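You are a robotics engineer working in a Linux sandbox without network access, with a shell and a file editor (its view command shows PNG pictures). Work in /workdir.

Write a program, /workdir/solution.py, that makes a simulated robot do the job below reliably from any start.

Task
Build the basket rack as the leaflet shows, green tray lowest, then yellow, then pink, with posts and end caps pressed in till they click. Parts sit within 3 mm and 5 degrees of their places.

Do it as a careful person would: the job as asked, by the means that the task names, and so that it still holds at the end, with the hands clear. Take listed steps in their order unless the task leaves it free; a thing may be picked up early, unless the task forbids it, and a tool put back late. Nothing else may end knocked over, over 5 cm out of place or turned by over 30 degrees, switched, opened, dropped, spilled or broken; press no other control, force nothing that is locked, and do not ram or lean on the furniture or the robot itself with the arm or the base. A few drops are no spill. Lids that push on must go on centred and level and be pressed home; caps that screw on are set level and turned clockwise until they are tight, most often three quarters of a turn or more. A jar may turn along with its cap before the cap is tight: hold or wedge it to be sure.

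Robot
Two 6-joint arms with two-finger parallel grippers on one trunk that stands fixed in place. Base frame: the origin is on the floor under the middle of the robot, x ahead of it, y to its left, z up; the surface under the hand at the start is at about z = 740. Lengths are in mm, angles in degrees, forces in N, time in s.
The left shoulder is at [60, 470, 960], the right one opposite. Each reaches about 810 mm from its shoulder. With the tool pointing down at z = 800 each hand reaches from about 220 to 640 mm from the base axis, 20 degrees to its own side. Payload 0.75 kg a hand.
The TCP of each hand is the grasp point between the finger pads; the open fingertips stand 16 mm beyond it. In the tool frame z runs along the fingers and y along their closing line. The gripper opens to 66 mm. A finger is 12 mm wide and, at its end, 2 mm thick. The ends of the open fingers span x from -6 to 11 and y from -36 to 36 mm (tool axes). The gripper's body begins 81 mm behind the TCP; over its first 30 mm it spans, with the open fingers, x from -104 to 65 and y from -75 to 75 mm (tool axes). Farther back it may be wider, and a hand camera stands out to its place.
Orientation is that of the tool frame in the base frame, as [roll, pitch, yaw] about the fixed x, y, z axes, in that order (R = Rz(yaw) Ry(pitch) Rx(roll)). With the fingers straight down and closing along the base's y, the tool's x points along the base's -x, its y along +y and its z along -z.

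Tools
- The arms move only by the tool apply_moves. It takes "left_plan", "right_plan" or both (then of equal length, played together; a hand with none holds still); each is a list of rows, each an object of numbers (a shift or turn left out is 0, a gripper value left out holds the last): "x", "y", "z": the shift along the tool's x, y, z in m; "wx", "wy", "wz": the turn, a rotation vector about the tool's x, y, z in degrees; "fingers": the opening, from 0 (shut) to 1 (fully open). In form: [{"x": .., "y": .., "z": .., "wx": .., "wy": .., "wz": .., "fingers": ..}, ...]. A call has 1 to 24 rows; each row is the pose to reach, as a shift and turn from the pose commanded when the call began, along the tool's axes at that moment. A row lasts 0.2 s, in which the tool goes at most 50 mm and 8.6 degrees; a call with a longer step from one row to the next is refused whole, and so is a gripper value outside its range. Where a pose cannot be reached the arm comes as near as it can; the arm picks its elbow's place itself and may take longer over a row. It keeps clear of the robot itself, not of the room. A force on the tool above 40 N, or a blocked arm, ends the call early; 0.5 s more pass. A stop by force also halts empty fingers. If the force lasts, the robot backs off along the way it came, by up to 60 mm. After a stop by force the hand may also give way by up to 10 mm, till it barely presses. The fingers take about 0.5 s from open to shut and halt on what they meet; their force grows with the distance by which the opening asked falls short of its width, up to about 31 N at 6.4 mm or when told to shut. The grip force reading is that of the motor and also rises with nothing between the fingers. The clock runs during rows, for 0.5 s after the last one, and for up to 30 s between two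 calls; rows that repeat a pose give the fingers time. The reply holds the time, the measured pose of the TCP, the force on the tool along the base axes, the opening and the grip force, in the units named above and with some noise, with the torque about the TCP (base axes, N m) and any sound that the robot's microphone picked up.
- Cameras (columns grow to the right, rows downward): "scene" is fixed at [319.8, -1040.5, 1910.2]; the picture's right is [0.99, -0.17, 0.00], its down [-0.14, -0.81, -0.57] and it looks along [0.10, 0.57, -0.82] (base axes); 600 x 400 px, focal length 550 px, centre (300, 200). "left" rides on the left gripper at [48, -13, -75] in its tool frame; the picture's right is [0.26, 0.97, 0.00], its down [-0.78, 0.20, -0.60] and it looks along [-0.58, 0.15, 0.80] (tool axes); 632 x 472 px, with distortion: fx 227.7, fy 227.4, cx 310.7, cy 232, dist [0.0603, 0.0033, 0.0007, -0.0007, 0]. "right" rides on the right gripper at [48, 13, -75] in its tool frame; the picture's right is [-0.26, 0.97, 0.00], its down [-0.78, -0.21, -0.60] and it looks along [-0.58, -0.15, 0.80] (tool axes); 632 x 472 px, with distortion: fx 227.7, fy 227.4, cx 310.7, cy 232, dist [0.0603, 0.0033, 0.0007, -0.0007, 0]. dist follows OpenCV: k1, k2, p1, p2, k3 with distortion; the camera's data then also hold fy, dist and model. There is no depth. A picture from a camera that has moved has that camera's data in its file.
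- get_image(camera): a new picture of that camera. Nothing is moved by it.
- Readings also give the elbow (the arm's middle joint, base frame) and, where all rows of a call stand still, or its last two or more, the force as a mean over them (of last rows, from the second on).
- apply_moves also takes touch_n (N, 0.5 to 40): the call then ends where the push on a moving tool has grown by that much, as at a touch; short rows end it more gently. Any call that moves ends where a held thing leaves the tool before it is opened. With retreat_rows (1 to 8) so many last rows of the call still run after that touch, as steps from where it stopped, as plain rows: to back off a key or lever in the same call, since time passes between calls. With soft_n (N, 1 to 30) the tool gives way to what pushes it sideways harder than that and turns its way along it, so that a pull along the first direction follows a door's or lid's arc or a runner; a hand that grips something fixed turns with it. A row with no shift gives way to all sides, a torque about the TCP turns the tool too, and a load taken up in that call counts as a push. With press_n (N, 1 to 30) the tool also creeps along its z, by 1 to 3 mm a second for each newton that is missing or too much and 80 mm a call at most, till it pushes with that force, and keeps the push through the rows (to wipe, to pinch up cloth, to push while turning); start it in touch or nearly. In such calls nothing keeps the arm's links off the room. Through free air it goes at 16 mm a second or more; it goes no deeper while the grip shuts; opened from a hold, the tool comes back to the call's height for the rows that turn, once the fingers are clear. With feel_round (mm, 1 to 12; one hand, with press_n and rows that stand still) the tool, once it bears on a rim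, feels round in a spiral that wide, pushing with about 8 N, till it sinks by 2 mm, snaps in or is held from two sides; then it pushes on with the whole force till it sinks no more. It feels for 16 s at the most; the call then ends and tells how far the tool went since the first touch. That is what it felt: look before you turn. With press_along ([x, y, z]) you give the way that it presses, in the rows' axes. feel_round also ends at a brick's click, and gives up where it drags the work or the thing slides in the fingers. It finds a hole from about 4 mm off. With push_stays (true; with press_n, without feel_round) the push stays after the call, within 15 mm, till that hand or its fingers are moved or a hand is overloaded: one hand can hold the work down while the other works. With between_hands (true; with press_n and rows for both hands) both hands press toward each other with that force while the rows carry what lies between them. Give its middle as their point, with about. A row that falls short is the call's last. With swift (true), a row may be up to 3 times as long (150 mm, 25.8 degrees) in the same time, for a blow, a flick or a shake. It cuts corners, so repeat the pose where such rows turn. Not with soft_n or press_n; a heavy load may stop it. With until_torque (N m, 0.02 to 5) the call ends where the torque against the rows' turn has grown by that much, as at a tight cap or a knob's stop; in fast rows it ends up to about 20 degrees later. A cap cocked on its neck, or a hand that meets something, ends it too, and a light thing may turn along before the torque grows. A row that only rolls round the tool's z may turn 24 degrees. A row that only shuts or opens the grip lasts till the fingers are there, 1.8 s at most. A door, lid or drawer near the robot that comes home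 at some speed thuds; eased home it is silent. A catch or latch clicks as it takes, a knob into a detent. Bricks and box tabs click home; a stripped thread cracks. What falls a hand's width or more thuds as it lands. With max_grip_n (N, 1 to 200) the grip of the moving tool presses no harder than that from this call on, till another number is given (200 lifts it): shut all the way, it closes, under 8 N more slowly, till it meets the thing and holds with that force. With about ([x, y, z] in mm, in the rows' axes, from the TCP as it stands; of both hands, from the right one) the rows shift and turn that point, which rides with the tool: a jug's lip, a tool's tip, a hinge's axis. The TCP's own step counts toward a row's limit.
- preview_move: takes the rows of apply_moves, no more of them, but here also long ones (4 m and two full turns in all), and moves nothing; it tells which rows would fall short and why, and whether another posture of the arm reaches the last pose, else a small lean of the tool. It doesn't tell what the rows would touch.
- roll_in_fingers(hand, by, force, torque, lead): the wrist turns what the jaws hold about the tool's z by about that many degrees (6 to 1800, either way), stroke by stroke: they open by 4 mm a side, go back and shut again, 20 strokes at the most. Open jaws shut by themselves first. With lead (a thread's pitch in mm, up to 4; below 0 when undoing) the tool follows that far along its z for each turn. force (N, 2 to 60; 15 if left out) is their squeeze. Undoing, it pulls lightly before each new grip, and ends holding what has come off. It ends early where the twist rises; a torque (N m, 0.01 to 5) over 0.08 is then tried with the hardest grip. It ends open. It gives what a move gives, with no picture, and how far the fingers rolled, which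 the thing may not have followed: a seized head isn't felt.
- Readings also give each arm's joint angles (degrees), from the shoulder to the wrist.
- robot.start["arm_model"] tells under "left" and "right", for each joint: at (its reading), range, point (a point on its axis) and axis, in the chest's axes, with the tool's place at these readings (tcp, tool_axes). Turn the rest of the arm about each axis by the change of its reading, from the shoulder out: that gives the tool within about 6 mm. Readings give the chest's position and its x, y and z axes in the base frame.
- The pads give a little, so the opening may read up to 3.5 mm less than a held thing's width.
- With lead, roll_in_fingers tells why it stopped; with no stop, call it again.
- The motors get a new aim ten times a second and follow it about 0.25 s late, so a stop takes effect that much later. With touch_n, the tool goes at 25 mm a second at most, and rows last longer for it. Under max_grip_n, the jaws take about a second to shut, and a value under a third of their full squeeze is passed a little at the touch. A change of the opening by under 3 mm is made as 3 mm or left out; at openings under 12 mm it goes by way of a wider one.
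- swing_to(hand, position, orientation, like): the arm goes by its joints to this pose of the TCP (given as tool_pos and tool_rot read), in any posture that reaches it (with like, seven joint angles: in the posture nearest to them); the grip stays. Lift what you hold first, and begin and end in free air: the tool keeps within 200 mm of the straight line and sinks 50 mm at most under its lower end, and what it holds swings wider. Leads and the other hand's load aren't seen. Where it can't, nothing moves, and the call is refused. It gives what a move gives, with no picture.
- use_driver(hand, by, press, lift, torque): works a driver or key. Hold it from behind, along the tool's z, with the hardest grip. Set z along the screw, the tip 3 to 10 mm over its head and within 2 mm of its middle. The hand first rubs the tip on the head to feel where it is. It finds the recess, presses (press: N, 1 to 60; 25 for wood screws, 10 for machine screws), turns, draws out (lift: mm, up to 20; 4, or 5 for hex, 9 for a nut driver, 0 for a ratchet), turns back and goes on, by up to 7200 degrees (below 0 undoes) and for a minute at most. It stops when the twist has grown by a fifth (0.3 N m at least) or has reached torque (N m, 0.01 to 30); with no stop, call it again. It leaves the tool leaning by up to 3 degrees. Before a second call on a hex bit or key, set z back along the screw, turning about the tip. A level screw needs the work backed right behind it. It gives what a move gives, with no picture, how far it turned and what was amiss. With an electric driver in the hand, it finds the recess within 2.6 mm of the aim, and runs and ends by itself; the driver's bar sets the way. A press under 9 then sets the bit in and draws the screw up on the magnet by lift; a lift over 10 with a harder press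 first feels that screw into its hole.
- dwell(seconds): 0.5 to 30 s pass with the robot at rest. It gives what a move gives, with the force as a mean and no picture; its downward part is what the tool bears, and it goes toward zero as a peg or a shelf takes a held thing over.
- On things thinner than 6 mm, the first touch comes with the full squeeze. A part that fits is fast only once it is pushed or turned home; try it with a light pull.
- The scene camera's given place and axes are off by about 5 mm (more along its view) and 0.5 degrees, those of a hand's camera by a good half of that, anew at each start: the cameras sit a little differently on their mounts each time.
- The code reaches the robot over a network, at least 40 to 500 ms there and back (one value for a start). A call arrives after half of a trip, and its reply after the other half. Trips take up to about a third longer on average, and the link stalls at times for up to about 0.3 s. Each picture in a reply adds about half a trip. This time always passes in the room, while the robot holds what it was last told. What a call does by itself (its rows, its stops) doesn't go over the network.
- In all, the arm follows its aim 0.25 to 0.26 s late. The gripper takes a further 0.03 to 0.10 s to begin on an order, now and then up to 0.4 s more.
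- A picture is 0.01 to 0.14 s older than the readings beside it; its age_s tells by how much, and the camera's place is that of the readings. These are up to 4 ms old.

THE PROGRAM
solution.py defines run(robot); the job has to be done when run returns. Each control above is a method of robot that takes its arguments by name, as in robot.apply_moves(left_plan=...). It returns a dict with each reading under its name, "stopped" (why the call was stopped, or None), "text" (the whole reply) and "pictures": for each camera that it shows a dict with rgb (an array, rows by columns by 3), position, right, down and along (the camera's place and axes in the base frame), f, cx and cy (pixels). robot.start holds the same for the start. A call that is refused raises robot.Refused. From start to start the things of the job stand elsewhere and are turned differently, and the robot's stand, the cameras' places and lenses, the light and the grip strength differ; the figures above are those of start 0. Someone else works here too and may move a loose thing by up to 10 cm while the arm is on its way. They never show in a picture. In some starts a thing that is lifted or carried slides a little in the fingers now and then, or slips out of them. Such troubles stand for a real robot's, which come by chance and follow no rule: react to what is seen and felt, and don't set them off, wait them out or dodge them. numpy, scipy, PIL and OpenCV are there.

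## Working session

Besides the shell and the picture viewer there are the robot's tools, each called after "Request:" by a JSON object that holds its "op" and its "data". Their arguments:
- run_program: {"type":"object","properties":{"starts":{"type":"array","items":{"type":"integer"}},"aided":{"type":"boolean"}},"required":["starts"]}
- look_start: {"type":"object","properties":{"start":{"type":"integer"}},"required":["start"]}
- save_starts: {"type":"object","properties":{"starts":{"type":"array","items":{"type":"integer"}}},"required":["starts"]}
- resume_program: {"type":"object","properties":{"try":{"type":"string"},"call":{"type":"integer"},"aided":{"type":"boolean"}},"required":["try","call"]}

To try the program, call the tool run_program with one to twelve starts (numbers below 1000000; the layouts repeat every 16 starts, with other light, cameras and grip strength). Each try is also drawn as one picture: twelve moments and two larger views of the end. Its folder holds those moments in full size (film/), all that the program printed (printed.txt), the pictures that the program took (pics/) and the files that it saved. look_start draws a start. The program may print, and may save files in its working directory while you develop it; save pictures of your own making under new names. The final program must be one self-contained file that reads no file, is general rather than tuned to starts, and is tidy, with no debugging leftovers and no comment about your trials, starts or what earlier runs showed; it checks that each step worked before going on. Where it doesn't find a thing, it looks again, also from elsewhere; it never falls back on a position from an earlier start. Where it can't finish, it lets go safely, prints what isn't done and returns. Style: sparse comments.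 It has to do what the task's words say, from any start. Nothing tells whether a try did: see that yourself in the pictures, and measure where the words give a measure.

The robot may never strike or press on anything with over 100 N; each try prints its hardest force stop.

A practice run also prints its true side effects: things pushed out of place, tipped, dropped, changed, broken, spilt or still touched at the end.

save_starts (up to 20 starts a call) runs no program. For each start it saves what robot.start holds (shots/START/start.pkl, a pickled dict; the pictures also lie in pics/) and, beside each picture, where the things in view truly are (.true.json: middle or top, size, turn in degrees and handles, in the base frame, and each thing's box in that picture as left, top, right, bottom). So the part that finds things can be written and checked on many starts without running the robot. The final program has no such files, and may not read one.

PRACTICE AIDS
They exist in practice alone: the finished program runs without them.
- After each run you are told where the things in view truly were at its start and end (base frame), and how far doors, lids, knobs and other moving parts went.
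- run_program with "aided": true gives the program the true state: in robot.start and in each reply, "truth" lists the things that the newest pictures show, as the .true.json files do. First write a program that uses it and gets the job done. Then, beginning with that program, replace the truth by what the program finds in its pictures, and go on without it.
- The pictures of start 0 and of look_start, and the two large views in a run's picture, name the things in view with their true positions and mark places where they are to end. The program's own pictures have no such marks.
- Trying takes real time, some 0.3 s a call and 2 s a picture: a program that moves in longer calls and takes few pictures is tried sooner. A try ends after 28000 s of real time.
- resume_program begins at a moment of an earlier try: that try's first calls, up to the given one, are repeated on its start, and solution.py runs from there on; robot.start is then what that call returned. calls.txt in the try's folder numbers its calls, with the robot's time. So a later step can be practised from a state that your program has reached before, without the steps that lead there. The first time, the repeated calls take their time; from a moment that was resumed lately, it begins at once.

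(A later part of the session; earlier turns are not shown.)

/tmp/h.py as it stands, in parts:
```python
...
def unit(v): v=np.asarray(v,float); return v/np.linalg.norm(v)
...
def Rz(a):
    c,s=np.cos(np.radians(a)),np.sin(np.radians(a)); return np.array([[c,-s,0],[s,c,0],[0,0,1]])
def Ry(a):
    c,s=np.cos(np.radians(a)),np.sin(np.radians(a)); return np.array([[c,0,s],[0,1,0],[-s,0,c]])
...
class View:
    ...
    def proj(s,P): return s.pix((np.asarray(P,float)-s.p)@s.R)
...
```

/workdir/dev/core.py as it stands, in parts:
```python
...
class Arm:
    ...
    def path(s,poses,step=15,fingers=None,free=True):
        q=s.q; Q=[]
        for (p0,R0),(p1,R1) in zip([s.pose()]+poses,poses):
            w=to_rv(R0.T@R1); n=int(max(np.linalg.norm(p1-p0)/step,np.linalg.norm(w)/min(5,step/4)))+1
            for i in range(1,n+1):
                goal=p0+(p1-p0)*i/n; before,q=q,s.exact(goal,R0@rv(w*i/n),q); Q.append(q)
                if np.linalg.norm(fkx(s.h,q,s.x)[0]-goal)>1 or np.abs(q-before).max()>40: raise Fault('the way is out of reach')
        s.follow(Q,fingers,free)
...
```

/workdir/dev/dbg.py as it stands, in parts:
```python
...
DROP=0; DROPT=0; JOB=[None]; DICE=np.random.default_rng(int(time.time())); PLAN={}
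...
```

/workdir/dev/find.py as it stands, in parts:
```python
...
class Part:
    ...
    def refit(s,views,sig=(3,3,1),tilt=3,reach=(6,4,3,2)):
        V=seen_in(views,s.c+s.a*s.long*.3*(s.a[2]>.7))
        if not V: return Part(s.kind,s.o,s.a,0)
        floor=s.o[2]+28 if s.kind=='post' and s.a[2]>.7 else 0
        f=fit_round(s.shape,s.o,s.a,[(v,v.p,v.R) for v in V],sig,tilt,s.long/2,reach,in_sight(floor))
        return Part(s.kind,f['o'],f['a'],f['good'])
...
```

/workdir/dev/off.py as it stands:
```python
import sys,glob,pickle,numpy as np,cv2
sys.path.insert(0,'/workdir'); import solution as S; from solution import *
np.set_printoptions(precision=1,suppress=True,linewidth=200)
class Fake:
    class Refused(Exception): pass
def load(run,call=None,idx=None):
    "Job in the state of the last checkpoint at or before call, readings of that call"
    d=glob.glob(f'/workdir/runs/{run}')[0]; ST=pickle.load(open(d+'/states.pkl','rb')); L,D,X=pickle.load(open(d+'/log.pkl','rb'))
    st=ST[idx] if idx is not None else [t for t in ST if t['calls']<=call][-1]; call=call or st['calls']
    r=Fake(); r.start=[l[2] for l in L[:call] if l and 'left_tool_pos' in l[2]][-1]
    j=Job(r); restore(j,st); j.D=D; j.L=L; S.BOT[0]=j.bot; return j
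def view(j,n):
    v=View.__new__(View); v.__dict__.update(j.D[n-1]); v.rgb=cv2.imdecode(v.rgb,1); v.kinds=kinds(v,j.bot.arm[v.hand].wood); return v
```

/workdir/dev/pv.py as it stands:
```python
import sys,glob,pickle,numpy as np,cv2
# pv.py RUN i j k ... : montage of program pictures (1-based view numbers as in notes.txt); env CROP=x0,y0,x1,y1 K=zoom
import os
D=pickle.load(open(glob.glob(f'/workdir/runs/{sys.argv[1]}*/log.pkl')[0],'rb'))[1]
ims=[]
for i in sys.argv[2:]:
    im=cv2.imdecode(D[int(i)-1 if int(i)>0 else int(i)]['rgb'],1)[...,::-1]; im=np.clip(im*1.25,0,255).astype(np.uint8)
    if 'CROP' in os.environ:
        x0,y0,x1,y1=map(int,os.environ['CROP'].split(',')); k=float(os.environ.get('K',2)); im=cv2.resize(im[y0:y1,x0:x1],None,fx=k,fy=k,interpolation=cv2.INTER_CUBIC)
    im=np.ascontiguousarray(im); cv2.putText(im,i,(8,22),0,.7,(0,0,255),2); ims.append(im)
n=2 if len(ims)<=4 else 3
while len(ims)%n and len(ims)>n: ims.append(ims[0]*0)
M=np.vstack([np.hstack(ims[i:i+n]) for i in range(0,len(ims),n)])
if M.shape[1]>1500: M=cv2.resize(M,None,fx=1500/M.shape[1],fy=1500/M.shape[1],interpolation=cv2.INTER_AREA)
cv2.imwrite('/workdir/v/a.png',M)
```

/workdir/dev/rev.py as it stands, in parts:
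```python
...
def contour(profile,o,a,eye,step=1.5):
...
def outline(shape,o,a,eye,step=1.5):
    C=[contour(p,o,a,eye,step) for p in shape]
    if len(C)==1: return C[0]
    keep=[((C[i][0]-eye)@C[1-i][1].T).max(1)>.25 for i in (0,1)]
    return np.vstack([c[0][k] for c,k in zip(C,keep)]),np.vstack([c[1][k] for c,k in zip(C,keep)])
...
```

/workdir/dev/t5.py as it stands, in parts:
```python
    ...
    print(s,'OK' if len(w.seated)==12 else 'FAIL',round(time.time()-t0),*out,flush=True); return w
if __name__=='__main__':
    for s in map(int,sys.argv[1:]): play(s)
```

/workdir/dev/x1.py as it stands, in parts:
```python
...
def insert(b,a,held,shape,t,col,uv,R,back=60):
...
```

Request:
{"op": "run_program", "data": {"starts": [2,7,9,11], "aided": true}}

```text
start 2: the program ran to its end; ended at 775 s after 470 calls; force stops 0; side effects: none; picture: runs/028_start2/film.png
truly, at the start (base frame, mm): basket tray middle [592.0, -204.0, 762.0], turned -94.0 degrees; basket tray middle [585.0, 152.0, 762.0], turned -85.0 degrees; basket tray middle [621.0, -520.0, 762.0], turned 5.0 degrees; rack post middle [412.0, 72.0, 786.0], turned -90.0 degrees; rack post middle [412.0, 17.0, 786.0], turned -90.0 degrees; rack post middle [412.0, -38.0, 786.0], turned -90.0 degrees; rack post middle [423.0, -162.0, 751.0], turned -175.0 degrees; rack post middle [452.0, -232.0, 751.0], turned -83.0 degrees; rack post middle [412.0, -283.0, 786.0], turned -90.0 degrees; rack post middle [412.0, -338.0, 786.0], turned -90.0 degrees; rack post middle [337.0, -310.0, 751.0], turned 81.0 degrees; end cap middle [339.0, 76.0, 750.0], turned 170.0 degrees; end cap middle [508.0, -26.0, 750.0], turned -120.0 degrees; end cap middle [438.0, -453.0, 750.0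], turned -109.0 degrees; end cap middle [385.0, -510.0, 750.0], turned -43.0 degrees
truly, at the end (base frame, mm): basket tray middle [574.0, -18.0, 762.0], turned -86.0 degrees; basket tray middle [573.0, -18.0, 872.0], turned -86.0 degrees; basket tray middle [621.0, -520.0, 762.0], turned 5.0 degrees; rack post middle [639.0, 113.0, 820.0], turned -150.0 degrees; rack post middle [524.0, 126.0, 751.0], turned 91.0 degrees; rack post middle [492.0, 104.0, 820.0], turned 159.0 degrees; rack post middle [639.0, 113.0, 930.0], turned 132.0 degrees; rack post middle [683.0, -168.0, 751.0], turned -70.0 degrees; rack post middle [508.0, -148.0, 820.0], turned -100.0 degrees; rack post middle [656.0, -139.0, 820.0], turned -129.0 degrees; rack post middle [655.0, -139.0, 930.0], turned 180.0 degrees; end cap middle [339.0, 76.0, 750.0], turned 170.0 degrees; end cap middle [380.0, 181.0, 750.0], turned 9.0 degrees; end cap middle [438.0, -453.0, 750.0], turned -109.0 degrees; end cap middle [385.0, -510.0, 750.0], turned -43.0 degrees
154/42 FAULT test drop
183/49 FAULT test drop
300/80 FAULT test drop
470/139 END seated 6 top 1 faults 3 t 775.4 cpu 88

start 7: the program ran to its end; ended at 963 s after 629 calls; force stops 0; side effects: none; picture: runs/028_start7/film.png
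truly, at the start (base frame, mm): basket tray middle [572.0, -160.0, 762.0], turned -90.0 degrees; basket tray middle [568.0, 166.0, 762.0], turned -94.0 degrees; basket tray middle [580.0, -470.0, 762.0], turned -91.0 degrees; rack post middle [412.0, 73.0, 786.0], turned -90.0 degrees; rack post middle [412.0, 18.0, 786.0], turned -90.0 degrees; rack post middle [412.0, -37.0, 786.0], turned -90.0 degrees; rack post middle [439.0, -135.0, 751.0], turned 20.0 degrees; rack post middle [442.0, -198.0, 751.0], turned 108.0 degrees; rack post middle [412.0, -282.0, 786.0], turned -90.0 degrees; rack post middle [337.0, -260.0, 782.0], turned -96.0 degrees; rack post middle [443.0, -428.0, 751.0], turned -116.0 degrees; end cap middle [364.0, 128.0, 750.0], turned -73.0 degrees; end cap middle [440.0, 140.0, 750.0], turned -126.0 degrees; end cap middle [380.0, -558.0, 750.0], turned -39.0 degrees; end cap middle [424.0, -607.0, 750.0], turned 143.0 degrees
truly, at the end (base frame, mm): basket tray middle [548.0, -17.0, 762.0], turned -91.0 degrees; basket tray middle [548.0, -16.0, 872.0], turned -91.0 degrees; basket tray middle [548.0, -16.0, 982.0], turned -92.0 degrees; rack post middle [625.0, 107.0, 820.0], turned -152.0 degrees; rack post middle [477.0, 111.0, 820.0], turned -60.0 degrees; rack post middle [625.0, 108.0, 930.0], turned -121.0 degrees; rack post middle [619.0, -145.0, 820.0], turned -145.0 degrees; rack post middle [471.0, -140.0, 930.0], turned -168.0 degrees; rack post middle [471.0, -141.0, 820.0], turned -102.0 degrees; rack post middle [619.0, -144.0, 930.0], turned 138.0 degrees; rack post middle [477.0, 112.0, 930.0], turned -162.0 degrees; end cap middle [477.0, 113.0, 1008.0], turned -88.0 degrees; end cap middle [625.0, 109.0, 1008.0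], turned -179.0 degrees; end cap middle [471.0, -140.0, 1008.0], turned -123.0 degrees; end cap middle [618.0, -144.0, 1008.0], turned 103.0 degrees
166/44 FAULT test drop
295/80 FAULT test drop
333/89 FAULT test drop
382/99 FAULT the fingers did not reach the part
629/150 END seated 12 top 2 faults 4 t 963.3 cpu 53

start 9: the program ran to its end; ended at 1803 s after 1022 calls; force stops 0; side effects: rk cap is still touched; picture: runs/028_start9/film.png
truly, at the start (base frame, mm): basket tray middle [606.0, -157.0, 762.0], turned -93.0 degrees; basket tray middle [583.0, 190.0, 762.0], turned -83.0 degrees; basket tray middle [751.0, -516.0, 762.0], turned -79.0 degrees; rack post middle [336.0, 132.0, 751.0], turned -83.0 degrees; rack post middle [412.0, 18.0, 786.0], turned -90.0 degrees; rack post middle [412.0, -37.0, 786.0], turned -90.0 degrees; rack post middle [420.0, -128.0, 754.0], turned -173.0 degrees; rack post middle [407.0, -164.0, 750.0], turned 124.0 degrees; rack post middle [412.0, -282.0, 786.0], turned -90.0 degrees; rack post middle [412.0, -337.0, 786.0], turned -90.0 degrees; rack post middle [522.0, -360.0, 751.0], turned -146.0 degrees; end cap middle [397.0, 204.0, 750.0], turned -94.0 degrees; end cap middle [447.0, 172.0, 750.0], turned -100.0 degrees; end cap middle [347.0, -429.0, 750.0], turned -88.0 degrees; end cap middle [400.0, -496.0, 750.0], turned 27.0 degrees
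truly, at the end (base frame, mm): basket tray middle [555.0, -31.0, 762.0], turned -95.0 degrees; basket tray middle [555.0, -30.0, 872.0], turned -95.0 degrees; basket tray middle [556.0, -29.0, 982.0], turned -95.0 degrees; rack post middle [639.0, 90.0, 930.0], turned -72.0 degrees; rack post middle [639.0, 89.0, 820.0], turned -107.0 degrees; rack post middle [492.0, 102.0, 930.0], turned 110.0 degrees; rack post middle [472.0, -150.0, 930.0], turned -52.0 degrees; rack post middle [471.0, -150.0, 820.0], turned -121.0 degrees; rack post middle [618.0, -162.0, 820.0], turned 161.0 degrees; rack post middle [619.0, -162.0, 930.0], turned -113.0 degrees; end cap middle [639.0, 90.0, 1008.0], turned 154.0 degrees; end cap middle [621.0, -159.0, 1029.0], turned 49.0 degrees; end cap middle [611.0, -85.0, 980.0], turned -172.0 degrees; end cap middle [619.0, -161.0, 1008.0], turned 6.0 degrees; leaflet middle [847.0, -82.0, 873.0], turned -81.0 degrees
109/31 FAULT the fingers did not reach the part
186/47 FAULT test drop
225/54 FAULT test drop
335/90 FAULT test drop
552/139 FAULT test drop
588/151 FAULT test drop
694/194 FAULT the way is out of reach
748/205 FAULT the part does not enter the socket
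819/220 FAULT the socket is not where it was
869/231 FAULT the socket is not where it was
881/235 FAULT the part is not where it was
905/241 FAULT test drop
953/253 FAULT the socket is not where it was
1022/266 FAULT the part does not enter the socket
1022/266 END seated 9 top 2 faults 14 t 1802.8 cpu 87

start 11: the program ran to its end; ended at 1385 s after 893 calls; force stops 0; side effects: rk cap is still touched; picture: runs/028_start11/film.png
truly, at the start (base frame, mm): basket tray middle [581.0, -170.0, 762.0], turned -93.0 degrees; basket tray middle [603.0, 199.0, 762.0], turned -84.0 degrees; basket tray middle [564.0, -490.0, 762.0], turned -92.0 degrees; rack post middle [441.0, 115.0, 750.0], turned 87.0 degrees; rack post middle [455.0, 37.0, 751.0], turned 86.0 degrees; rack post middle [412.0, -37.0, 786.0], turned -90.0 degrees; rack post middle [447.0, -97.0, 751.0], turned -103.0 degrees; rack post middle [381.0, -168.0, 751.0], turned 55.0 degrees; rack post middle [412.0, -282.0, 786.0], turned -90.0 degrees; rack post middle [412.0, -337.0, 786.0], turned -90.0 degrees; rack post middle [412.0, -392.0, 786.0], turned -90.0 degrees; end cap middle [351.0, 124.0, 750.0], turned -91.0 degrees; end cap middle [393.0, 167.0, 750.0], turned -100.0 degrees; end cap middle [351.0, -471.0, 750.0], turned 102.0 degrees; end cap middle [379.0, -602.0, 750.0], turned 166.0 degrees
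truly, at the end (base frame, mm): basket tray middle [598.0, -17.0, 762.0], turned -88.0 degrees; basket tray middle [599.0, -17.0, 872.0], turned -88.0 degrees; basket tray middle [599.0, -16.0, 982.0], turned -88.0 degrees; rack post middle [668.0, 112.0, 820.0], turned 84.0 degrees; rack post middle [669.0, 112.0, 930.0], turned 10.0 degrees; rack post middle [520.0, 107.0, 820.0], turned -47.0 degrees; rack post middle [676.0, -141.0, 930.0], turned -6.0 degrees; rack post middle [529.0, -146.0, 820.0], turned 64.0 degrees; rack post middle [521.0, 107.0, 930.0], turned -61.0 degrees; end cap middle [668.0, 113.0, 1012.0], turned -157.0 degrees; end cap middle [688.0, 173.0, 751.0], turned 115.0 degrees; end cap middle [351.0, -471.0, 750.0], turned 102.0 degrees; end cap middle [670.0, 112.0, 1034.0], turned -29.0 degrees; leaflet middle [812.0, -204.0, 873.0], turned -97.0 degrees
164/44 FAULT test drop
194/52 FAULT test drop
241/61 FAULT stopped in row 11 (right hand): the held thing left the tool; the commanded pose is now the measured one
262/66 FAULT test drop
449/109 FAULT the tray is not where it was
505/127 FAULT test drop
595/165 FAULT test drop
607/170 FAULT the part is not where it was
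679/184 FAULT the part does not enter the socket
736/194 FAULT the part does not enter the socket
745/197 FAULT the part is not where it was
769/203 FAULT test drop
886/247 FAULT the socket is not where it was
893/249 FAULT the socket is not where it was
893/249 END seated 8 top 2 faults 14 t 1385.0 cpu 77
```

```bash
cd /workdir
F='s/\{.lean.: ([0-9]+), .flip.: ([0-9]), .along.: ([0-9.]+).*\}/L\1 f\2 a\3/'
echo "# 2"; sed -n '/DROP/,$p' runs/028_start2/notes.txt | grep -E "==|FAULT|parts|tray" | sed -E "$F; s/\.[0-9]+//g" | cut -c1-80 | head -32
echo "# 9"; awk -F/ '$1>640' runs/028_start9/notes.txt | grep -vE "rescan|tray |held|grid" | sed -E "$F" | cut -c1-100 | head -70
```

```text
# 2
154/42 == DROP [494 109 850]
154/42 FAULT test drop
163/45 tray green [572 -11 739] [-0. -0. 93]
163/45 tray yellow [586 289 740.] [-0 -0 89]
163/45 parts 6 4
163/45 == fetch left post [413 -35 782] [0. 0. 1.] L45 f0 a68 3
183/49 == DROP [488 107 858.]
183/49 FAULT test drop
190/52 tray green [571 -11 740] [0 -0. 93]
190/52 tray yellow [585 288 739] [-0. -0 89]
190/52 parts 5 4
204/54 == fetch right post [413 -279 785] [0. 0. 1.] L45 f0 a68 1
235/59 == relay right post [454 -229 751] [-0 1. 0.] L90 f0 a58 right
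252/64 == tray yellow left [134 -0. 44] [571 -11 882]
285/77 == fetch right post [380 -676 751.] [1. 0. 0.] L60 f0 a58 0
300/80 == DROP [626 -191 1006]
300/80 FAULT test drop
308/83 parts 4 4
308/83 == fetch right post [339. -308 751] [-0 -1. 0.] L50 f0 a58 0
313/85 == fetch right post [338 -307 748] [-0 -1. -0] L60 f0 a58 0
339/90 == relay right post [425 -159 750] [1. 0 -0.] L112 f0 a30 left
357/95 == fetch left post [353 5 749] [0 1. -0.] L60 f0 a58 2
390/103 tray yellow [575 -14 850] [-0 -0 93]
390/103 parts 2 4
397/106 tray yellow [575 -14 849] [-0 -0 93]
397/106 parts 2 4
404/109 parts 2 4
411/112 parts 2 4
418/115 parts 2 4
424/118 parts 2 4
431/121 tray pink [624. -517 739] [0 -0. 5]
431/121 parts 2 4
# 9
643/175 parts 0 2
650/178 parts 0 2
657/181 parts 0 2
664/184 parts 0 2
671/187 parts 0 2
678/190 parts 0 2
678/190 == fetch right cap [493.5 -278.3 750.6] [-0. -0. 1.] L45 f0 a8.75 0
681/191 part [2.4 1.2 0.6] 0.56
683/192 part [-0. 0. -0.1] 0.51
687/192 grip [0.8 -0.7 -0.4] 22.9 20
694/194 ring [-0.2 -0.3 0.1] 0.7 50
694/194 FAULT the way is out of reach
697/195 parts 0 1
703/197 ring [-0.3 -0.1 -0.] 0.8 39
705/198 ring [-0.5 -0.1 0.] 0.76 28
707/198 in [0.2 -0.3 4.3] [-0.1 0.7 -2.4] [5. 5.2 2.9]
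710/199 ring [-0.6 -0.1 -0.] 0.8 24
714/199 in [-0.6 0.2 3.1] [-0.3 1.2 -1.4] [4.3 4.3 1.1]
717/200 ring [-0.5 -0.3 0.] 0.93 27
719/200 in [1.7 -0.2 4.5] [3.3 1. -1.5] [2.5 2.3 1.1]
722/201 ring [-0.3 -0.2 -0.] 0.6 14
725/201 in [-2.2 0.7 2.7] [-2. 0.6 0.1] [5.5 4.6 3.4]
728/202 ring [-0.5 -0.3 0.] 0.96 29
730/202 in [-1.3 2.4 3.9] [-0.4 1.8 -0.9] [5.8 4.5 2.8]
733/203 ring [-0.5 -0.1 0.] 0.94 30
736/203 in [1. -2.2 4.7] [0.8 -0.9 0.] [5.8 4.1 2.9]
739/204 ring [-0.5 -0.2 -0.] 0.95 22
741/204 in [-0.9 -1.7 3.2] [-0.6 -1.7 0.9] [5.5 5.1 4.2]
744/205 ring [-0.5 -0.1 0.] 0.93 27
747/205 in [1.9 1. 4.4] [1.2 3.3 0.5] [4.2 3.8 4.2]
748/205 FAULT the part does not enter the socket
751/206 parts 0 1
760/209 part [-3. 2.9 0.7] 0.71
760/209 == fetch right cap [478. -675.1 751.2] [0. -0. 1.] L45 f0 a8.75 0
763/210 part [2. 0.3 1.3] 0.48
765/211 part [-0.5 -0.3 0.3] 0.46
772/211 grip [-0.7 -0.5 -0.3] 21.1 20
779/213 ring [-0.2 -0.9 0.3] 0.98 58
781/214 ring [-0.1 -0.8 0.2] 0.98 46
785/214 in [0.2 -0.6 2.8] [0.6 0.3 0.2] [6.8 1.2 1.8]
788/215 ring [0. -0.6 0.1] 0.84 42
790/215 in [0.1 0.7 4.2] [2.2 0.7 3.1] [0.3 0.1 6.2]
793/216 ring [0.2 -0.6 0.1] 0.81 41
797/216 in [2.4 0.7 4.4] [4.3 1. 3.6] [-2.9 -1.7 5.3]
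800/217 ring [0.3 -0.8 0.2] 0.98 46
804/217 in [-2.6 -1.6 2.] [-0.4 -0.3 1.3] [0.9 -1.2 6.5]
807/218 ring [-0.1 -0.8 0.3] 0.98 54
811/218 in [-0.9 0.8 5.9] [0.9 2.3 5.8] [-3.4 -1.8 6.6]
814/219 ring [2.2 -0.6 0.4] 0.98 46
816/219 in [1.7 -1.2 3.4] [2.8 -1.6 0.5] [3.6 -0.8 7.4]
819/220 ring [-0.6 0.7 0.] 0.24 48
819/220 FAULT the socket is not where it was
826/223 parts 0 1
832/225 ring [-0.2 -0.6 0.2] 0.76 58
834/226 ring [0.1 -0.4 0.1] 0.83 45
838/226 in [1.3 0.3 8.5] [3.8 1.7 8.] [3.9 2. 11.3]
841/227 ring [-0.8 -1.3 0.] 0.51 56
845/227 in [1.3 1.1 10.7] [-0.6 -0.1 10.7] [0.4 -0.1 6.2]
848/228 ring [-0.1 -0.6 0.1] 0.65 57
852/228 in [4.6 0.7 10.1] [2.6 -0.1 10.2] [5.7 3. 9.9]
855/229 ring [-0.2 -0.5 0.1] 0.57 60
859/229 in [-0.3 -0.8 10.4] [-0.9 -0.6 10.4] [7.3 3.5 10.9]
862/230 ring [-0.2 -0.5 0.2] 0.55 60
866/230 in [2.1 -0.6 -1.8] [-0.4 -0.4 -2.5] [3.6 -0.4 8.9]
869/231 ring [1.8 -0.5 0.1] 0.34 23
869/231 FAULT the socket is not where it was
872/232 parts 0 1
881/235 part [0.2 2.9 -0.6] 0.06
881/235 FAULT the part is not where it was
889/238 parts 0 2
```

```bash
cd /workdir; python3 dev/pv.py 028_start9 192 198 211 213 219 226; grep -E "^(68|69|70|77|81|82|83)[0-9]/.*held" runs/028_start9/notes.txt | cut -c1-70 | head -20;  F='s/\{.lean.: ([0-9]+), .flip.: ([0-9]), .along.: ([0-9.]+).*\}/L\1 f\2 a\3/'; grep -E "==|FAULT|snap" runs/028_start9/notes.txt | sed -E "$F; s/\.[0-9]+//g" | sed -n '20,48p' | cut -c1-80
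```

```text
690/193 held poor 0.45 0.44
690/193 held [-4.2 0.2 2.8] 10.4 0.54 0.58
694/194 held poor 0.51 0.53
694/194 held [-1.9 -1.4 3.2] 9.6 0.58 0.58
697/195 held poor 0.56 0.57
697/195 held [-0.9 0.4 -0.2] 9.6 0.61 0.68
699/196 held [0.8 -0.2 -0.6] 0.9 0.7 0.75
703/197 held [0.2 -0. -0.3] 0.2 0.68 0.75
705/198 held [0.2 0.7 -0.6] 1.1 0.73 0.76
775/212 held poor 0.43 0.4
775/212 held [1.4 1.6 -9.6] 9.6 0.68 0.75
779/213 held poor 0.5 0.54
779/213 held [-1.3 -0.4 3.5] 0.8 0.54 0.62
814/219 held poor 0.36 0.37
814/219 held [-1. -0.7 4.6] 1.2 0.54 0.57
819/220 held poor 0.54 0.59
819/220 held [-0.2 -0.1 0.3] 0.4 0.54 0.59
822/221 held poor 0.56 0.62
822/221 held [-1.7 0.3 2.7] 0.5 0.61 0.67
824/222 held poor 0.54 0.59
321/88 == fetch left post [335 132 750] [-0 1. -0.] L60 f0 a58 2
335/90 == DROP [601 118 1038]
335/90 FAULT test drop
349/96 == fetch left post [600 186 749] [-0. 1. -0.] L60 f0 a58 2
372/101 TEXT heard: snap
376/101 == fetch right post [519 -361 751] [0 0 0.] L68 f0 a44 0
401/106 TEXT heard: snap
405/106 == fetch right post [476 -228. 751] [-0 -1. 0.] L68 f0 a44 3
428/111 TEXT heard: snap
432/111 == fetch right post [405 -164 751] [-0 -0 0.] L60 f0 a58 1
456/116 TEXT heard: snap
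460/116 == tray pink right drag [132 -0. 44] [613 -429. 740.]
472/119 == tray pink right [-134 0. 44] [563 -29 992]
503/130 == fetch left cap [397 204 750] [0. 0. 1.] L55 f0 a8 2
533/136 TEXT heard: snap
537/136 == fetch right cap [396 -496 750] [0. 0. 1.] L45 f0 a8 0
552/139 == DROP [580. -190 1078]
552/139 FAULT test drop
573/148 == fetch right cap [344 -430 750] [0. 0. 1.] L45 f0 a8 0
588/151 == DROP [574. -160 1077]
588/151 FAULT test drop
678/190 == fetch right cap [493 -278 750] [-0. -0. 1.] L45 f0 a8 0
694/194 FAULT the way is out of reach
748/205 FAULT the part does not enter the socket
760/209 == fetch right cap [478. -675 751] [0. -0. 1.] L45 f0 a8 0
819/220 FAULT the socket is not where it was
869/231 FAULT the socket is not where it was
881/235 FAULT the part is not where it was
889/238 == fetch right cap [469 -697 751] [0. 1. 0] L50 f0 a8 0
```

View /workdir/v/a.png

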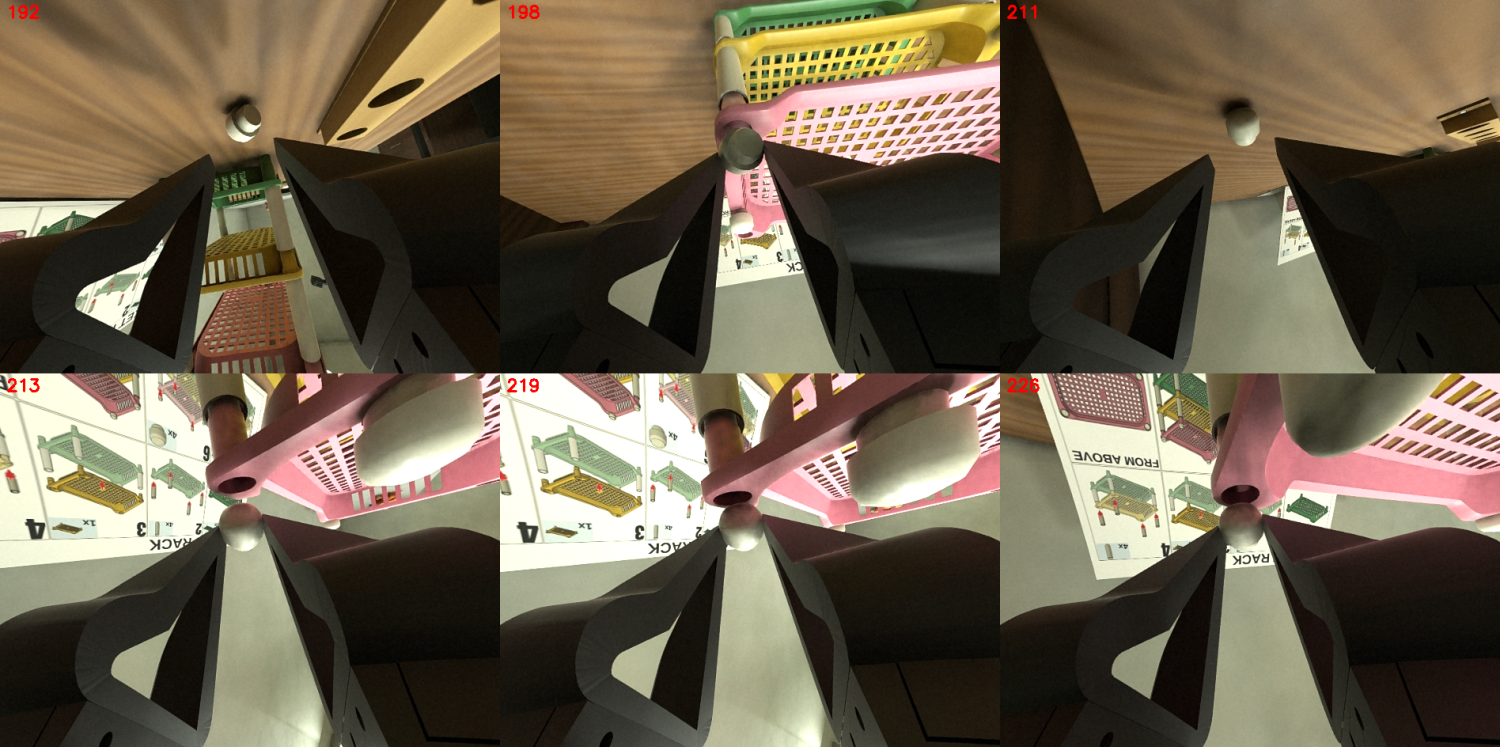

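```bash
cd /workdir; F='s/\{.lean.: ([0-9]+), .flip.: ([0-9]), .along.: ([0-9.]+).*\}/L\1 f\2 a\3/'
awk -F/ '$1>500' runs/028_start11/notes.txt | grep -E "==|FAULT|snap|part |grip" | sed -E "$F" | cut -c1-90 | head -40
python3 - <<'E'
import glob,re
T=[];Hh=[]
for f in glob.glob('/workdir/runs/02[4568]*/notes.txt'):
    if '028_start9' in f or '028_start11' in f: continue
    cap=False
    for l in open(f):
        if '==' in l: cap=' cap ' in l
        if cap and ' part ' in l: T.append(float(l.split(']')[1].split()[0]))
        if cap and ' held [' in l: Hh.append(float(l.split(']')[1].split()[1]))
import numpy as np
print(np.percentile(T,[0,10,50,90,100]),len(T),np.percentile(Hh,[0,10,50,90,100]),len(Hh))
E
grep -h "left the tool" runs/02*/notes.txt | grep TEXT | cut -c1-60
```

```text
505/127 == DROP [612.9 148.7 1073.6]
505/127 FAULT test drop
580/162 == fetch left cap [391.4 170.4 749.6] [-0. 0. 1.] L55 f0 a8.75 2
583/163 part [-0.1 0.4 1.2] 0.7
585/164 part [-0.1 -0.3 -0.1] 0.79
588/164 grip [-0.8 -0.4 -0.2] 20.3 4.7
595/165 == DROP [618.7 158.4 1073.1]
595/165 FAULT test drop
603/168 == fetch left cap [582.4 143.6 749.9] [0. 0. 1.] L55 f0 a8.75 2
605/169 part [-0.3 0.8 -0.3] 0.45
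607/170 part [-0.2 0.7 0.6] 0.4
607/170 FAULT the part is not where it was
613/172 == fetch left cap [582.2 144.4 749.5] [0. 0. 1.] L55 f0 a8.75 2
615/173 part [0.3 0.4 0.2] 0.51
617/174 part [0.1 -0.4 -0.2] 0.5
623/174 grip [0.8 0.8 0.2] 20.3 1.6
679/184 FAULT the part does not enter the socket
736/194 FAULT the part does not enter the socket
745/197 part [0. 1. -0.3] 0.3
745/197 FAULT the part is not where it was
753/200 == fetch left cap [482.3 267.8 749.6] [-0. -0. 1.] L55 f0 a8.75 2
755/201 part [-0.6 -0.9 -1.] 0.47
757/202 part [-0.3 -0.4 0.4] 0.54
761/202 grip [0.7 0.1 0.9] 20.3 8.4
769/203 == DROP [664.6 124.5 1054.5]
769/203 FAULT test drop
848/238 == relay right cap [379.3 -599.9 749.5] [-0. 0. 1.] L45 f0 a8.75 left
850/239 part [-0.4 -0.3 1.2] 0.8
852/240 part [-0. -0.2 -0.2] 0.69
855/240 grip [0.1 -0.2 0.4] 20.6 17.3
866/243 part [0. 0.5 -0.5] 0.67
866/243 == fetch left cap [346. 4.5 750.] [-0. 0. 1.] L55 f0 a8.75 2
871/244 part [-1.4 0.4 0.7] 0.77
873/245 part [-0. 0.2 0.1] 0.82
878/245 grip [1. -0.1 0.4] 20.6 4.3
886/247 FAULT the socket is not where it was
893/249 FAULT the socket is not where it was
[0.64  0.701 0.78  0.87  0.91 ] 62 [0.73 0.79 0.87 0.95 0.98] 87
129/37 TEXT stopped in row 3 (right hand): the held thing le
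304/72 TEXT stopped in row 6 (right hand): the held thing le
451/109 TEXT stopped in row 4 (right hand): the held thing l
239/61 TEXT stopped in row 11 (right hand): the held thing l
```

```bash
cd /workdir; cat > dev/c1.py <<'E'
import sys; sys.path.insert(0,'dev')
from off import *
import re
def capviews(run):
    "(view numbers, cap centre) of the close looks at caps"
    out=[]; cur=None
    for l in open(f'/workdir/runs/{run}/notes.txt'):
        if '==' in l:
            m=re.search(r'cap \[([^\]]*)\]',l); cur=m and ([],np.array(m.group(1).split(),float),int(l.split('/')[0])); 
            if cur: out.append(cur)
        if cur and ' part [' in l and len(cur[0])<2: cur[0].append(int(l.split()[0].split('/')[1]))
    return [o for o in out if o[0]]
def crop(v,c,k=5,r=24,part=None):
    u=v.proj(c); d=np.linalg.norm(c-v.p); r=int(227/d*20); k=100/r; M=np.array([[k,0,100-k*u[0]],[0,k,100-k*u[1]]]); im=cv2.warpAffine(v.rgb,M,(200,200),flags=cv2.INTER_CUBIC)
    if part is not None:
        for t in v.proj(outline(part.shape,part.o,part.a,v.p)[0]): cv2.circle(im,tuple(np.round(M@[*t,1]).astype(int)),1,(255,0,0),-1)
    return im
def sheet(ims,n=7):
    while len(ims)%n: ims.append(ims[0]*0)
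    cv2.imwrite('/workdir/v/a.png',np.vstack([np.hstack(ims[i:i+n]) for i in range(0,len(ims),n)])[...,::-1])
if __name__=='__main__':
    ims=[]
    for run,sl in (('026_start6',slice(0,4)),('028_start7',slice(0,3)),('028_start9',slice(3,9)),('028_start11',slice(1,9))):
        j=load(run,300)
        for ns,c,call in capviews(run)[sl]:
            v=view(j,ns[-1]); p=Part('cap',c-UP*10.5,UP).refit([view(j,n) for n in ns],(3,3,1.5),3,(12,8,5,3,2)); ims.append(crop(v,p.c,part=p)); cv2.putText(ims[-1],f'{run[-2:]} {ns[-1]} {p.good:.2f}',(4,14),0,.5,(0,255,255))
    sheet(ims)
E
python3 dev/c1.py
```

```text
(no output)
```

View /workdir/v/a.png

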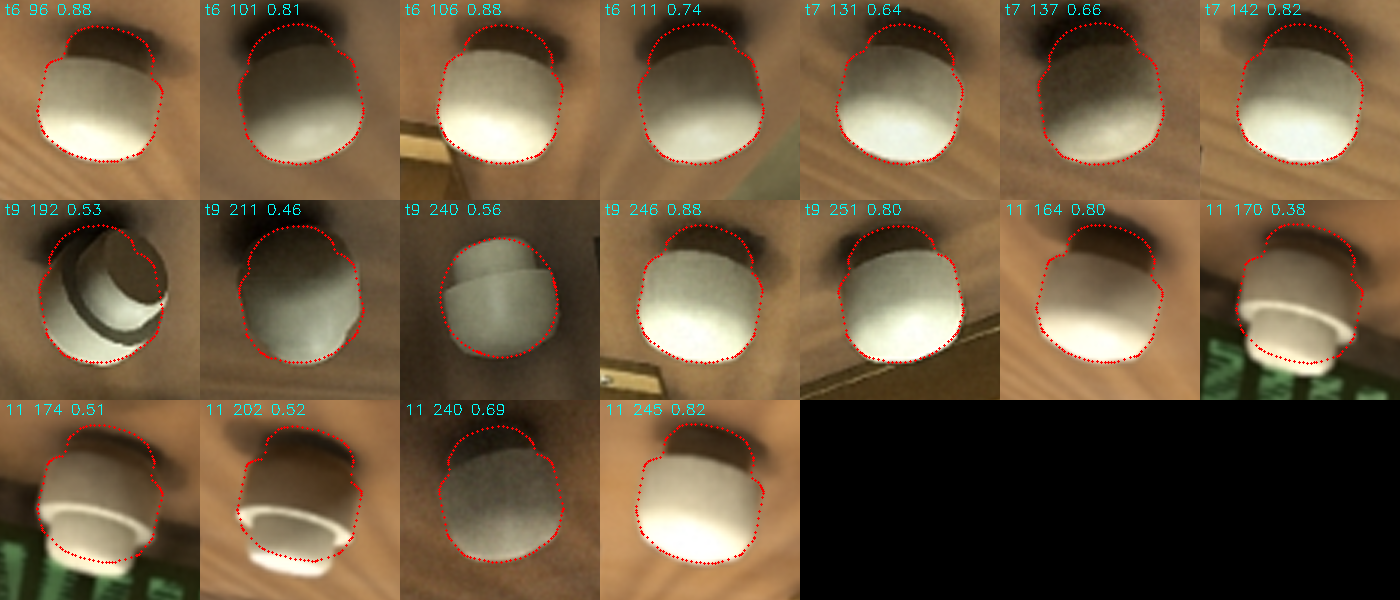

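```bash
cd /workdir; cat > /tmp/a.py <<'E'
import sys,time; sys.path.insert(0,'dev')
from c1 import *
AX=[UP,-UP]+[Rz(az)@Ry(-sl)[:,0] for az in range(0,360,30) for sl in (0,22)]
def search(c,views,n=3):
    F=[Part('cap',c-a*10.5,a).refit(views,(3,3,1.5),8,(6,4,3)) for a in AX]
    F=sorted(F,key=lambda p:-p.good); G=sorted([p.refit(views,(1,1,1),8,(3,2,2)) for p in F[:6]],key=lambda p:-p.good)
    return G
ims=[]
for run,sl in (('028_start7',slice(0,2)),('028_start9',slice(3,7)),('028_start11',slice(2,6))):
    j=load(run,300)
    for ns,c,call in capviews(run)[sl]:
        V=[view(j,n) for n in ns]; t=time.time(); c=Part('cap',c-UP*10.5,UP).refit(V,(3,3,1.5),3,(12,8,5,3,2)).c
        for W in (V[:1],V):
            G=search(c,W); alt=[g for g in G if g.a@G[0].a<.9]; print(ns,G[0],alt[:1],round(time.time()-t,1))
            ims.append(crop(W[-1],G[0].c,part=G[0]))
sheet(ims,8)
E
python3 /tmp/a.py
```

```text
[130, 131] cap[443 142 751][0.85, 0.53, -0.0]:0.79 [cap[444 142 751][-0.92, -0.01, 0.38]:0.77] 0.1
[130, 131] cap[442 142 751][-0.09, -0.09, 0.99]:0.70 [cap[444 143 751][-0.41, -0.78, 0.47]:0.66] 0.4
[136, 137] cap[ 423 -605  751][-0.04, -0.9, 0.43]:0.75 [cap[ 423 -606  751][-0.75, -0.44, 0.49]:0.74] 0.1
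[136, 137] cap[ 422 -607  751][-0.08, -0.1, 0.99]:0.69 [cap[ 423 -605  751][-0.02, -0.89, 0.46]:0.66] 0.4
[191, 192] cap[ 495 -278  751][0.73, 0.69, 0.05]:0.90 [cap[ 496 -277  751][-0.56, -0.82, 0.13]:0.71] 0.2
[191, 192] cap[ 495 -279  752][0.68, 0.73, -0.02]:0.88 [cap[ 496 -278  752][-0.62, -0.78, 0.12]:0.70] 0.4
[210, 211] cap[ 479 -676  752][-0.77, -0.55, -0.33]:0.88 [cap[ 479 -675  752][-0.15, 0.03, -0.99]:0.87] 0.1
[210, 211] cap[ 479 -676  752][-0.74, -0.51, -0.44]:0.91 [cap[ 480 -675  751][0.01, 0.1, -0.99]:0.78] 0.3
[239, 240] cap[ 470 -698  751][0.06, 1.0, 0.07]:0.99 [cap[ 470 -698  752][0.84, -0.37, 0.4]:0.64] 0.1
[239, 240] cap[ 470 -698  751][0.06, 1.0, 0.06]:0.98 [cap[ 469 -698  752][-0.95, -0.08, 0.31]:0.62] 0.3
[245, 246] cap[446 171 751][0.49, 0.7, 0.53]:0.90 [cap[447 173 751][-0.14, -0.98, 0.12]:0.88] 0.1
[245, 246] cap[447 173 751][0.01, 0.06, 1.0]:0.83 [cap[446 170 750][0.53, 0.77, 0.36]:0.71] 0.3
[169, 170] cap[582 146 752][0.02, -0.07, -1.0]:0.78 [cap[583 142 751][0.45, -0.9, -0.01]:0.63] 0.1
[169, 170] cap[583 143 751][-0.87, -0.12, 0.48]:0.50 [cap[583 142 751][0.71, 0.48, 0.51]:0.47] 0.3
[173, 174] cap[582 146 752][0.01, -0.1, -1.0]:0.87 [cap[582 145 750][-0.02, 0.11, 0.99]:0.57] 0.1
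[173, 174] cap[583 145 751][0.01, -0.06, -1.0]:0.80 [cap[583 143 748][-0.83, 0.54, 0.1]:0.55] 0.3
[201, 202] cap[481 265 748][-0.44, -0.75, 0.49]:0.57 [cap[481 266 748][0.05, 1.0, 0.04]:0.56] 0.1
[201, 202] cap[482 267 748][0.06, 0.08, -1.0]:0.55 [cap[481 266 749][0.12, 0.11, 0.99]:0.54] 0.3
[239, 240] cap[ 379 -600  751][-0.4, -0.92, -0.02]:0.78 [cap[ 378 -603  750][-0.08, 0.89, 0.45]:0.78] 0.1
[239, 240] cap[ 379 -600  750][0.04, 0.11, 0.99]:0.70 [cap[ 378 -603  750][0.77, 0.51, 0.38]:0.61] 0.4
```

View /workdir/v/a.png

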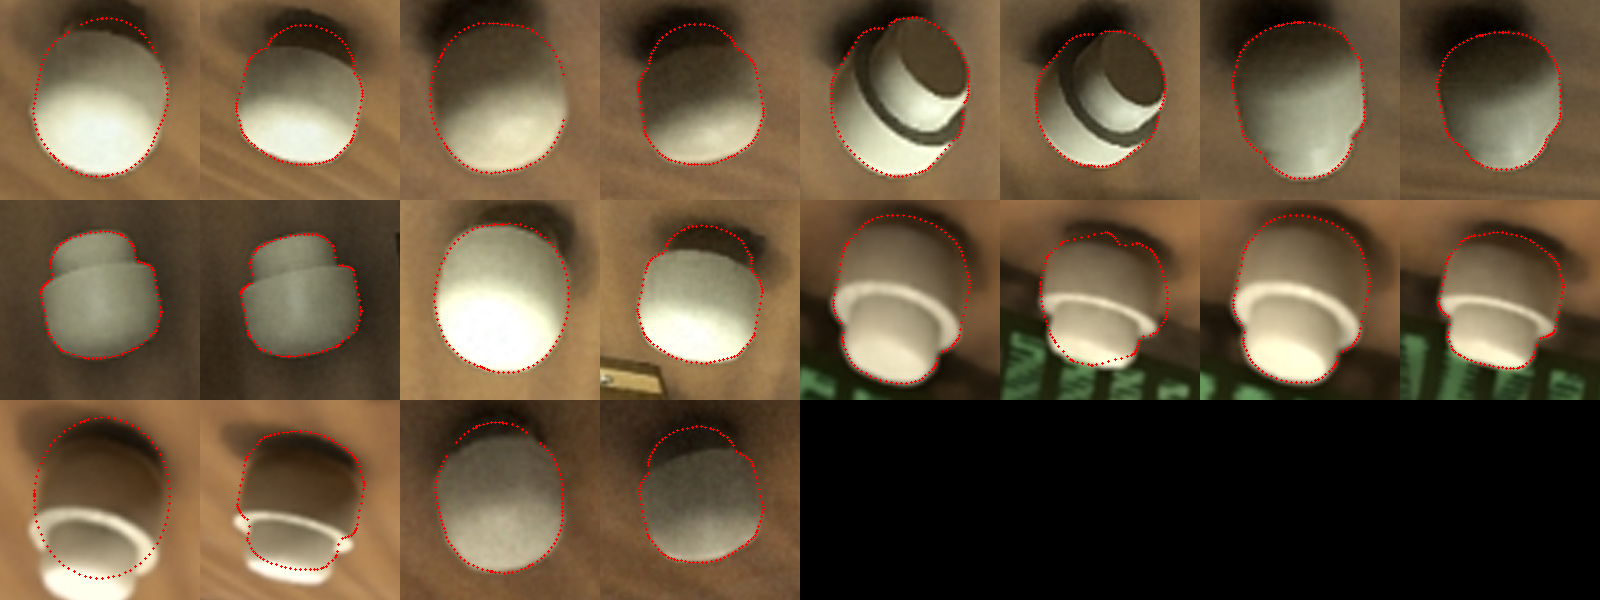

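```bash
cd /workdir; cat > /tmp/a.py <<'E'
import sys,time; sys.path.insert(0,'dev')
from c1 import *
def outline2(shape,o,a,eye,step=1.5):
    C=[contour(p,o,a,eye,step) for p in shape]
    keep=[((C[i][0]-eye)@C[1-i][1].T).max(1)>.25 for i in (0,1)]
    if (eye-o)@a>7.25: keep[0][:]=True
    else: keep[1]|=(C[1][0]-o)@a<7
    return np.vstack([c[0][k] for c,k in zip(C,keep)]),np.vstack([c[1][k] for c,k in zip(C,keep)])
AX=[UP,-UP]+[Rz(az+15*(sl==0))@Ry(-sl)[:,0] for az in range(0,360,30) for sl in (0,22)]
def search(c,views):
    d=unit((c-views[-1].p)*[1,1,0])
    F=[Part('cap',c+d*k-a*10.5,a).refit(views,(3,3,1.5),8,(6,4,3)) for a in AX for k in (0,4,-4)]
    F=sorted(F,key=lambda p:-p.good); G=sorted([p.refit(views,(1,1,1),8,(3,2,2)) for p in F[:12]],key=lambda p:-p.good)
    return G
old=S.outline
for run,sl in (('028_start7',slice(0,2)),('028_start9',slice(3,7)),('028_start11',slice(2,6))):
    j=load(run,300)
    for ns,c,call in capviews(run)[sl]:
        V=[view(j,n) for n in ns]; t=time.time(); c=Part('cap',c-UP*10.5,UP).refit(V,(3,3,1.5),3,(12,8,5,3,2)).c; o=[]
        for f in (old,outline2):
            S.outline=f; G=search(c,V); alt=[g.good for g in G if g.a@G[0].a<.85]; o+=[G[0].a.round(1),round(G[0].good,2),np.round(alt[:1],2).tolist()]
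        print(ns,*o,round(time.time()-t,1))
E
python3 /tmp/a.py; for f in runs/026_start{1,6} runs/028_start7 runs/028_start9; do grep -o snap $f/notes.txt | wc -l; done; grep -h heard runs/02[68]*/notes.txt | cut -d' ' -f3- | sort | uniq -c
```

```text
[130, 131] [-0.1 -0.1  1. ] 0.71 [0.699999988079071] [-0.1 -0.1  1. ] 0.74 [0.7099999785423279] 1.2
[136, 137] [-0.1 -0.1  1. ] 0.7 [0.6800000071525574] [-0.1 -0.1  1. ] 0.72 [0.6800000071525574] 1.3
[191, 192] [0.7 0.7 0. ] 0.89 [0.7099999785423279] [ 0.7  0.7 -0. ] 0.91 [0.7099999785423279] 1.2
[210, 211] [-0.8 -0.5 -0.4] 0.9 [0.800000011920929] [-0.7 -0.5 -0.5] 0.83 [0.7599999904632568] 1.2
[239, 240] [0.1 1.  0.1] 0.98 [0.6399999856948853] [0.1 1.  0. ] 0.99 [0.6600000262260437] 1.2
[245, 246] [0. 0. 1.] 0.86 [0.7200000286102295] [0. 0. 1.] 0.9 [0.7300000190734863] 1.2
[169, 170] [ 0. -0. -1.] 0.68 [0.5] [ 0.  -0.1 -1. ] 0.75 [0.5099999904632568] 1.3
[173, 174] [ 0.  -0.1 -1. ] 0.8 [0.5600000023841858] [ 0.  -0.1 -1. ] 0.8 [0.5899999737739563] 1.2
[201, 202] [ 0.  0. -1.] 0.73 [0.5600000023841858] [ 0.  0. -1.] 0.74 [0.5400000214576721] 1.2
[239, 240] [0.  0.1 1. ] 0.7 [0.6200000047683716] [0.  0.1 1. ] 0.75 [0.6499999761581421] 1.2
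12
12
12
10
      1 heard: pop
     86 heard: snap
      7 heard: thud
      1 heard: thud, thud
```

```bash
cd /workdir; grep -H -B5 -A3 "heard: pop" runs/02[68]*/notes.txt | cut -c1-120; grep -n "snap" runs/028_start9/notes.txt | tail -2;  awk -F/ '$1>=889 && $1<=960' runs/028_start9/notes.txt | grep -vE "rescan|grid" | cut -c1-90 | head -40
```

```text
runs/026_start1/notes.txt-510/123 grid p 100 8 12 0.4
runs/026_start1/notes.txt-510/123 ring [-0.6 0. -0.1] 0.79 42
runs/026_start1/notes.txt-512/123 in [-0.3 -0.4 3.9] [0.4 1.2 -5.1] [-0.2 0.2 4.]
runs/026_start1/notes.txt-518/123 TEXT heard: snap
runs/026_start1/notes.txt-519/123 press 28 [0.7 -1.1 -1.5] [-2.1 -0.8 31.5]
runs/026_start1/notes.txt:519/123 TEXT heard: pop
runs/026_start1/notes.txt-523/123 END seated 12 top 2 faults 4 t 847.2 cpu 39
308:533/136 TEXT heard: snap
570:971/259 TEXT heard: snap
889/238 parts 0 2
889/238 == fetch right cap [469.7 -697.9 751.6] [0. 1. 0.1] {'lean': 50, 'flip': 0, 'along
891/239 part [-0.2 -0.3 -0.4] 0.97
893/240 part [0.1 0.1 0.1] 0.98
898/240 grip [-1. 0.4 -0.9] 20.4 15.9
901/241 held [1.3 0. -0.4] 0.6 0.93 0.93
905/241 == DROP [615.5 -169.9 1056.2]
905/241 FAULT test drop
913/244 tray pink [552.7 -31.5 960.5] [-0.1 -0.1 84.8]
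913/244 parts 0 2
913/244 == relay left cap [447.2 171.8 751.] [-0. -0. 1.] {'lean': 45, 'flip': 0, 'along':
916/245 part [-0.1 0.8 0.3] 0.82
918/246 part [0. 0. -0.2] 0.87
924/246 grip [1.1 0.3 -0.1] 20.4 20
926/247 held [-0.8 -0.3 0.6] 0.6 0.86 0.92
929/248 held [0. -0. -0.] 0.4 0.94 0.93
934/249 part [1.4 0.3 0.4] 0.7
934/249 == fetch right cap [347.4 2.3 750.9] [-0. -0. 1.] {'lean': 45, 'flip': 0, 'along':
939/250 part [-0.8 1.2 0.3] 0.82
941/251 part [0.3 -0. -0.4] 0.83
946/251 grip [-0.3 0. -0.8] 20.4 11.0
949/252 held [-1.8 0.2 0.3] 0.4 0.95 0.94
953/253 held [0.1 0.1 -0.] 0.3 0.87 0.86
953/253 ring [1. 1.3 0.1] 0.36 60
953/253 FAULT the socket is not where it was
956/254 held [-0. -0.1 -0.2] 0.6 0.84 0.87
958/255 held [-0. -0.1 0.4] 0.4 0.92 0.91
960/256 held [0. 0. -0.2] 0.5 0.9 0.91
960/256 tray pink [552.5 -32.1 960.7] [-0.3 0.1 84.8]
960/256 parts 0 1
```

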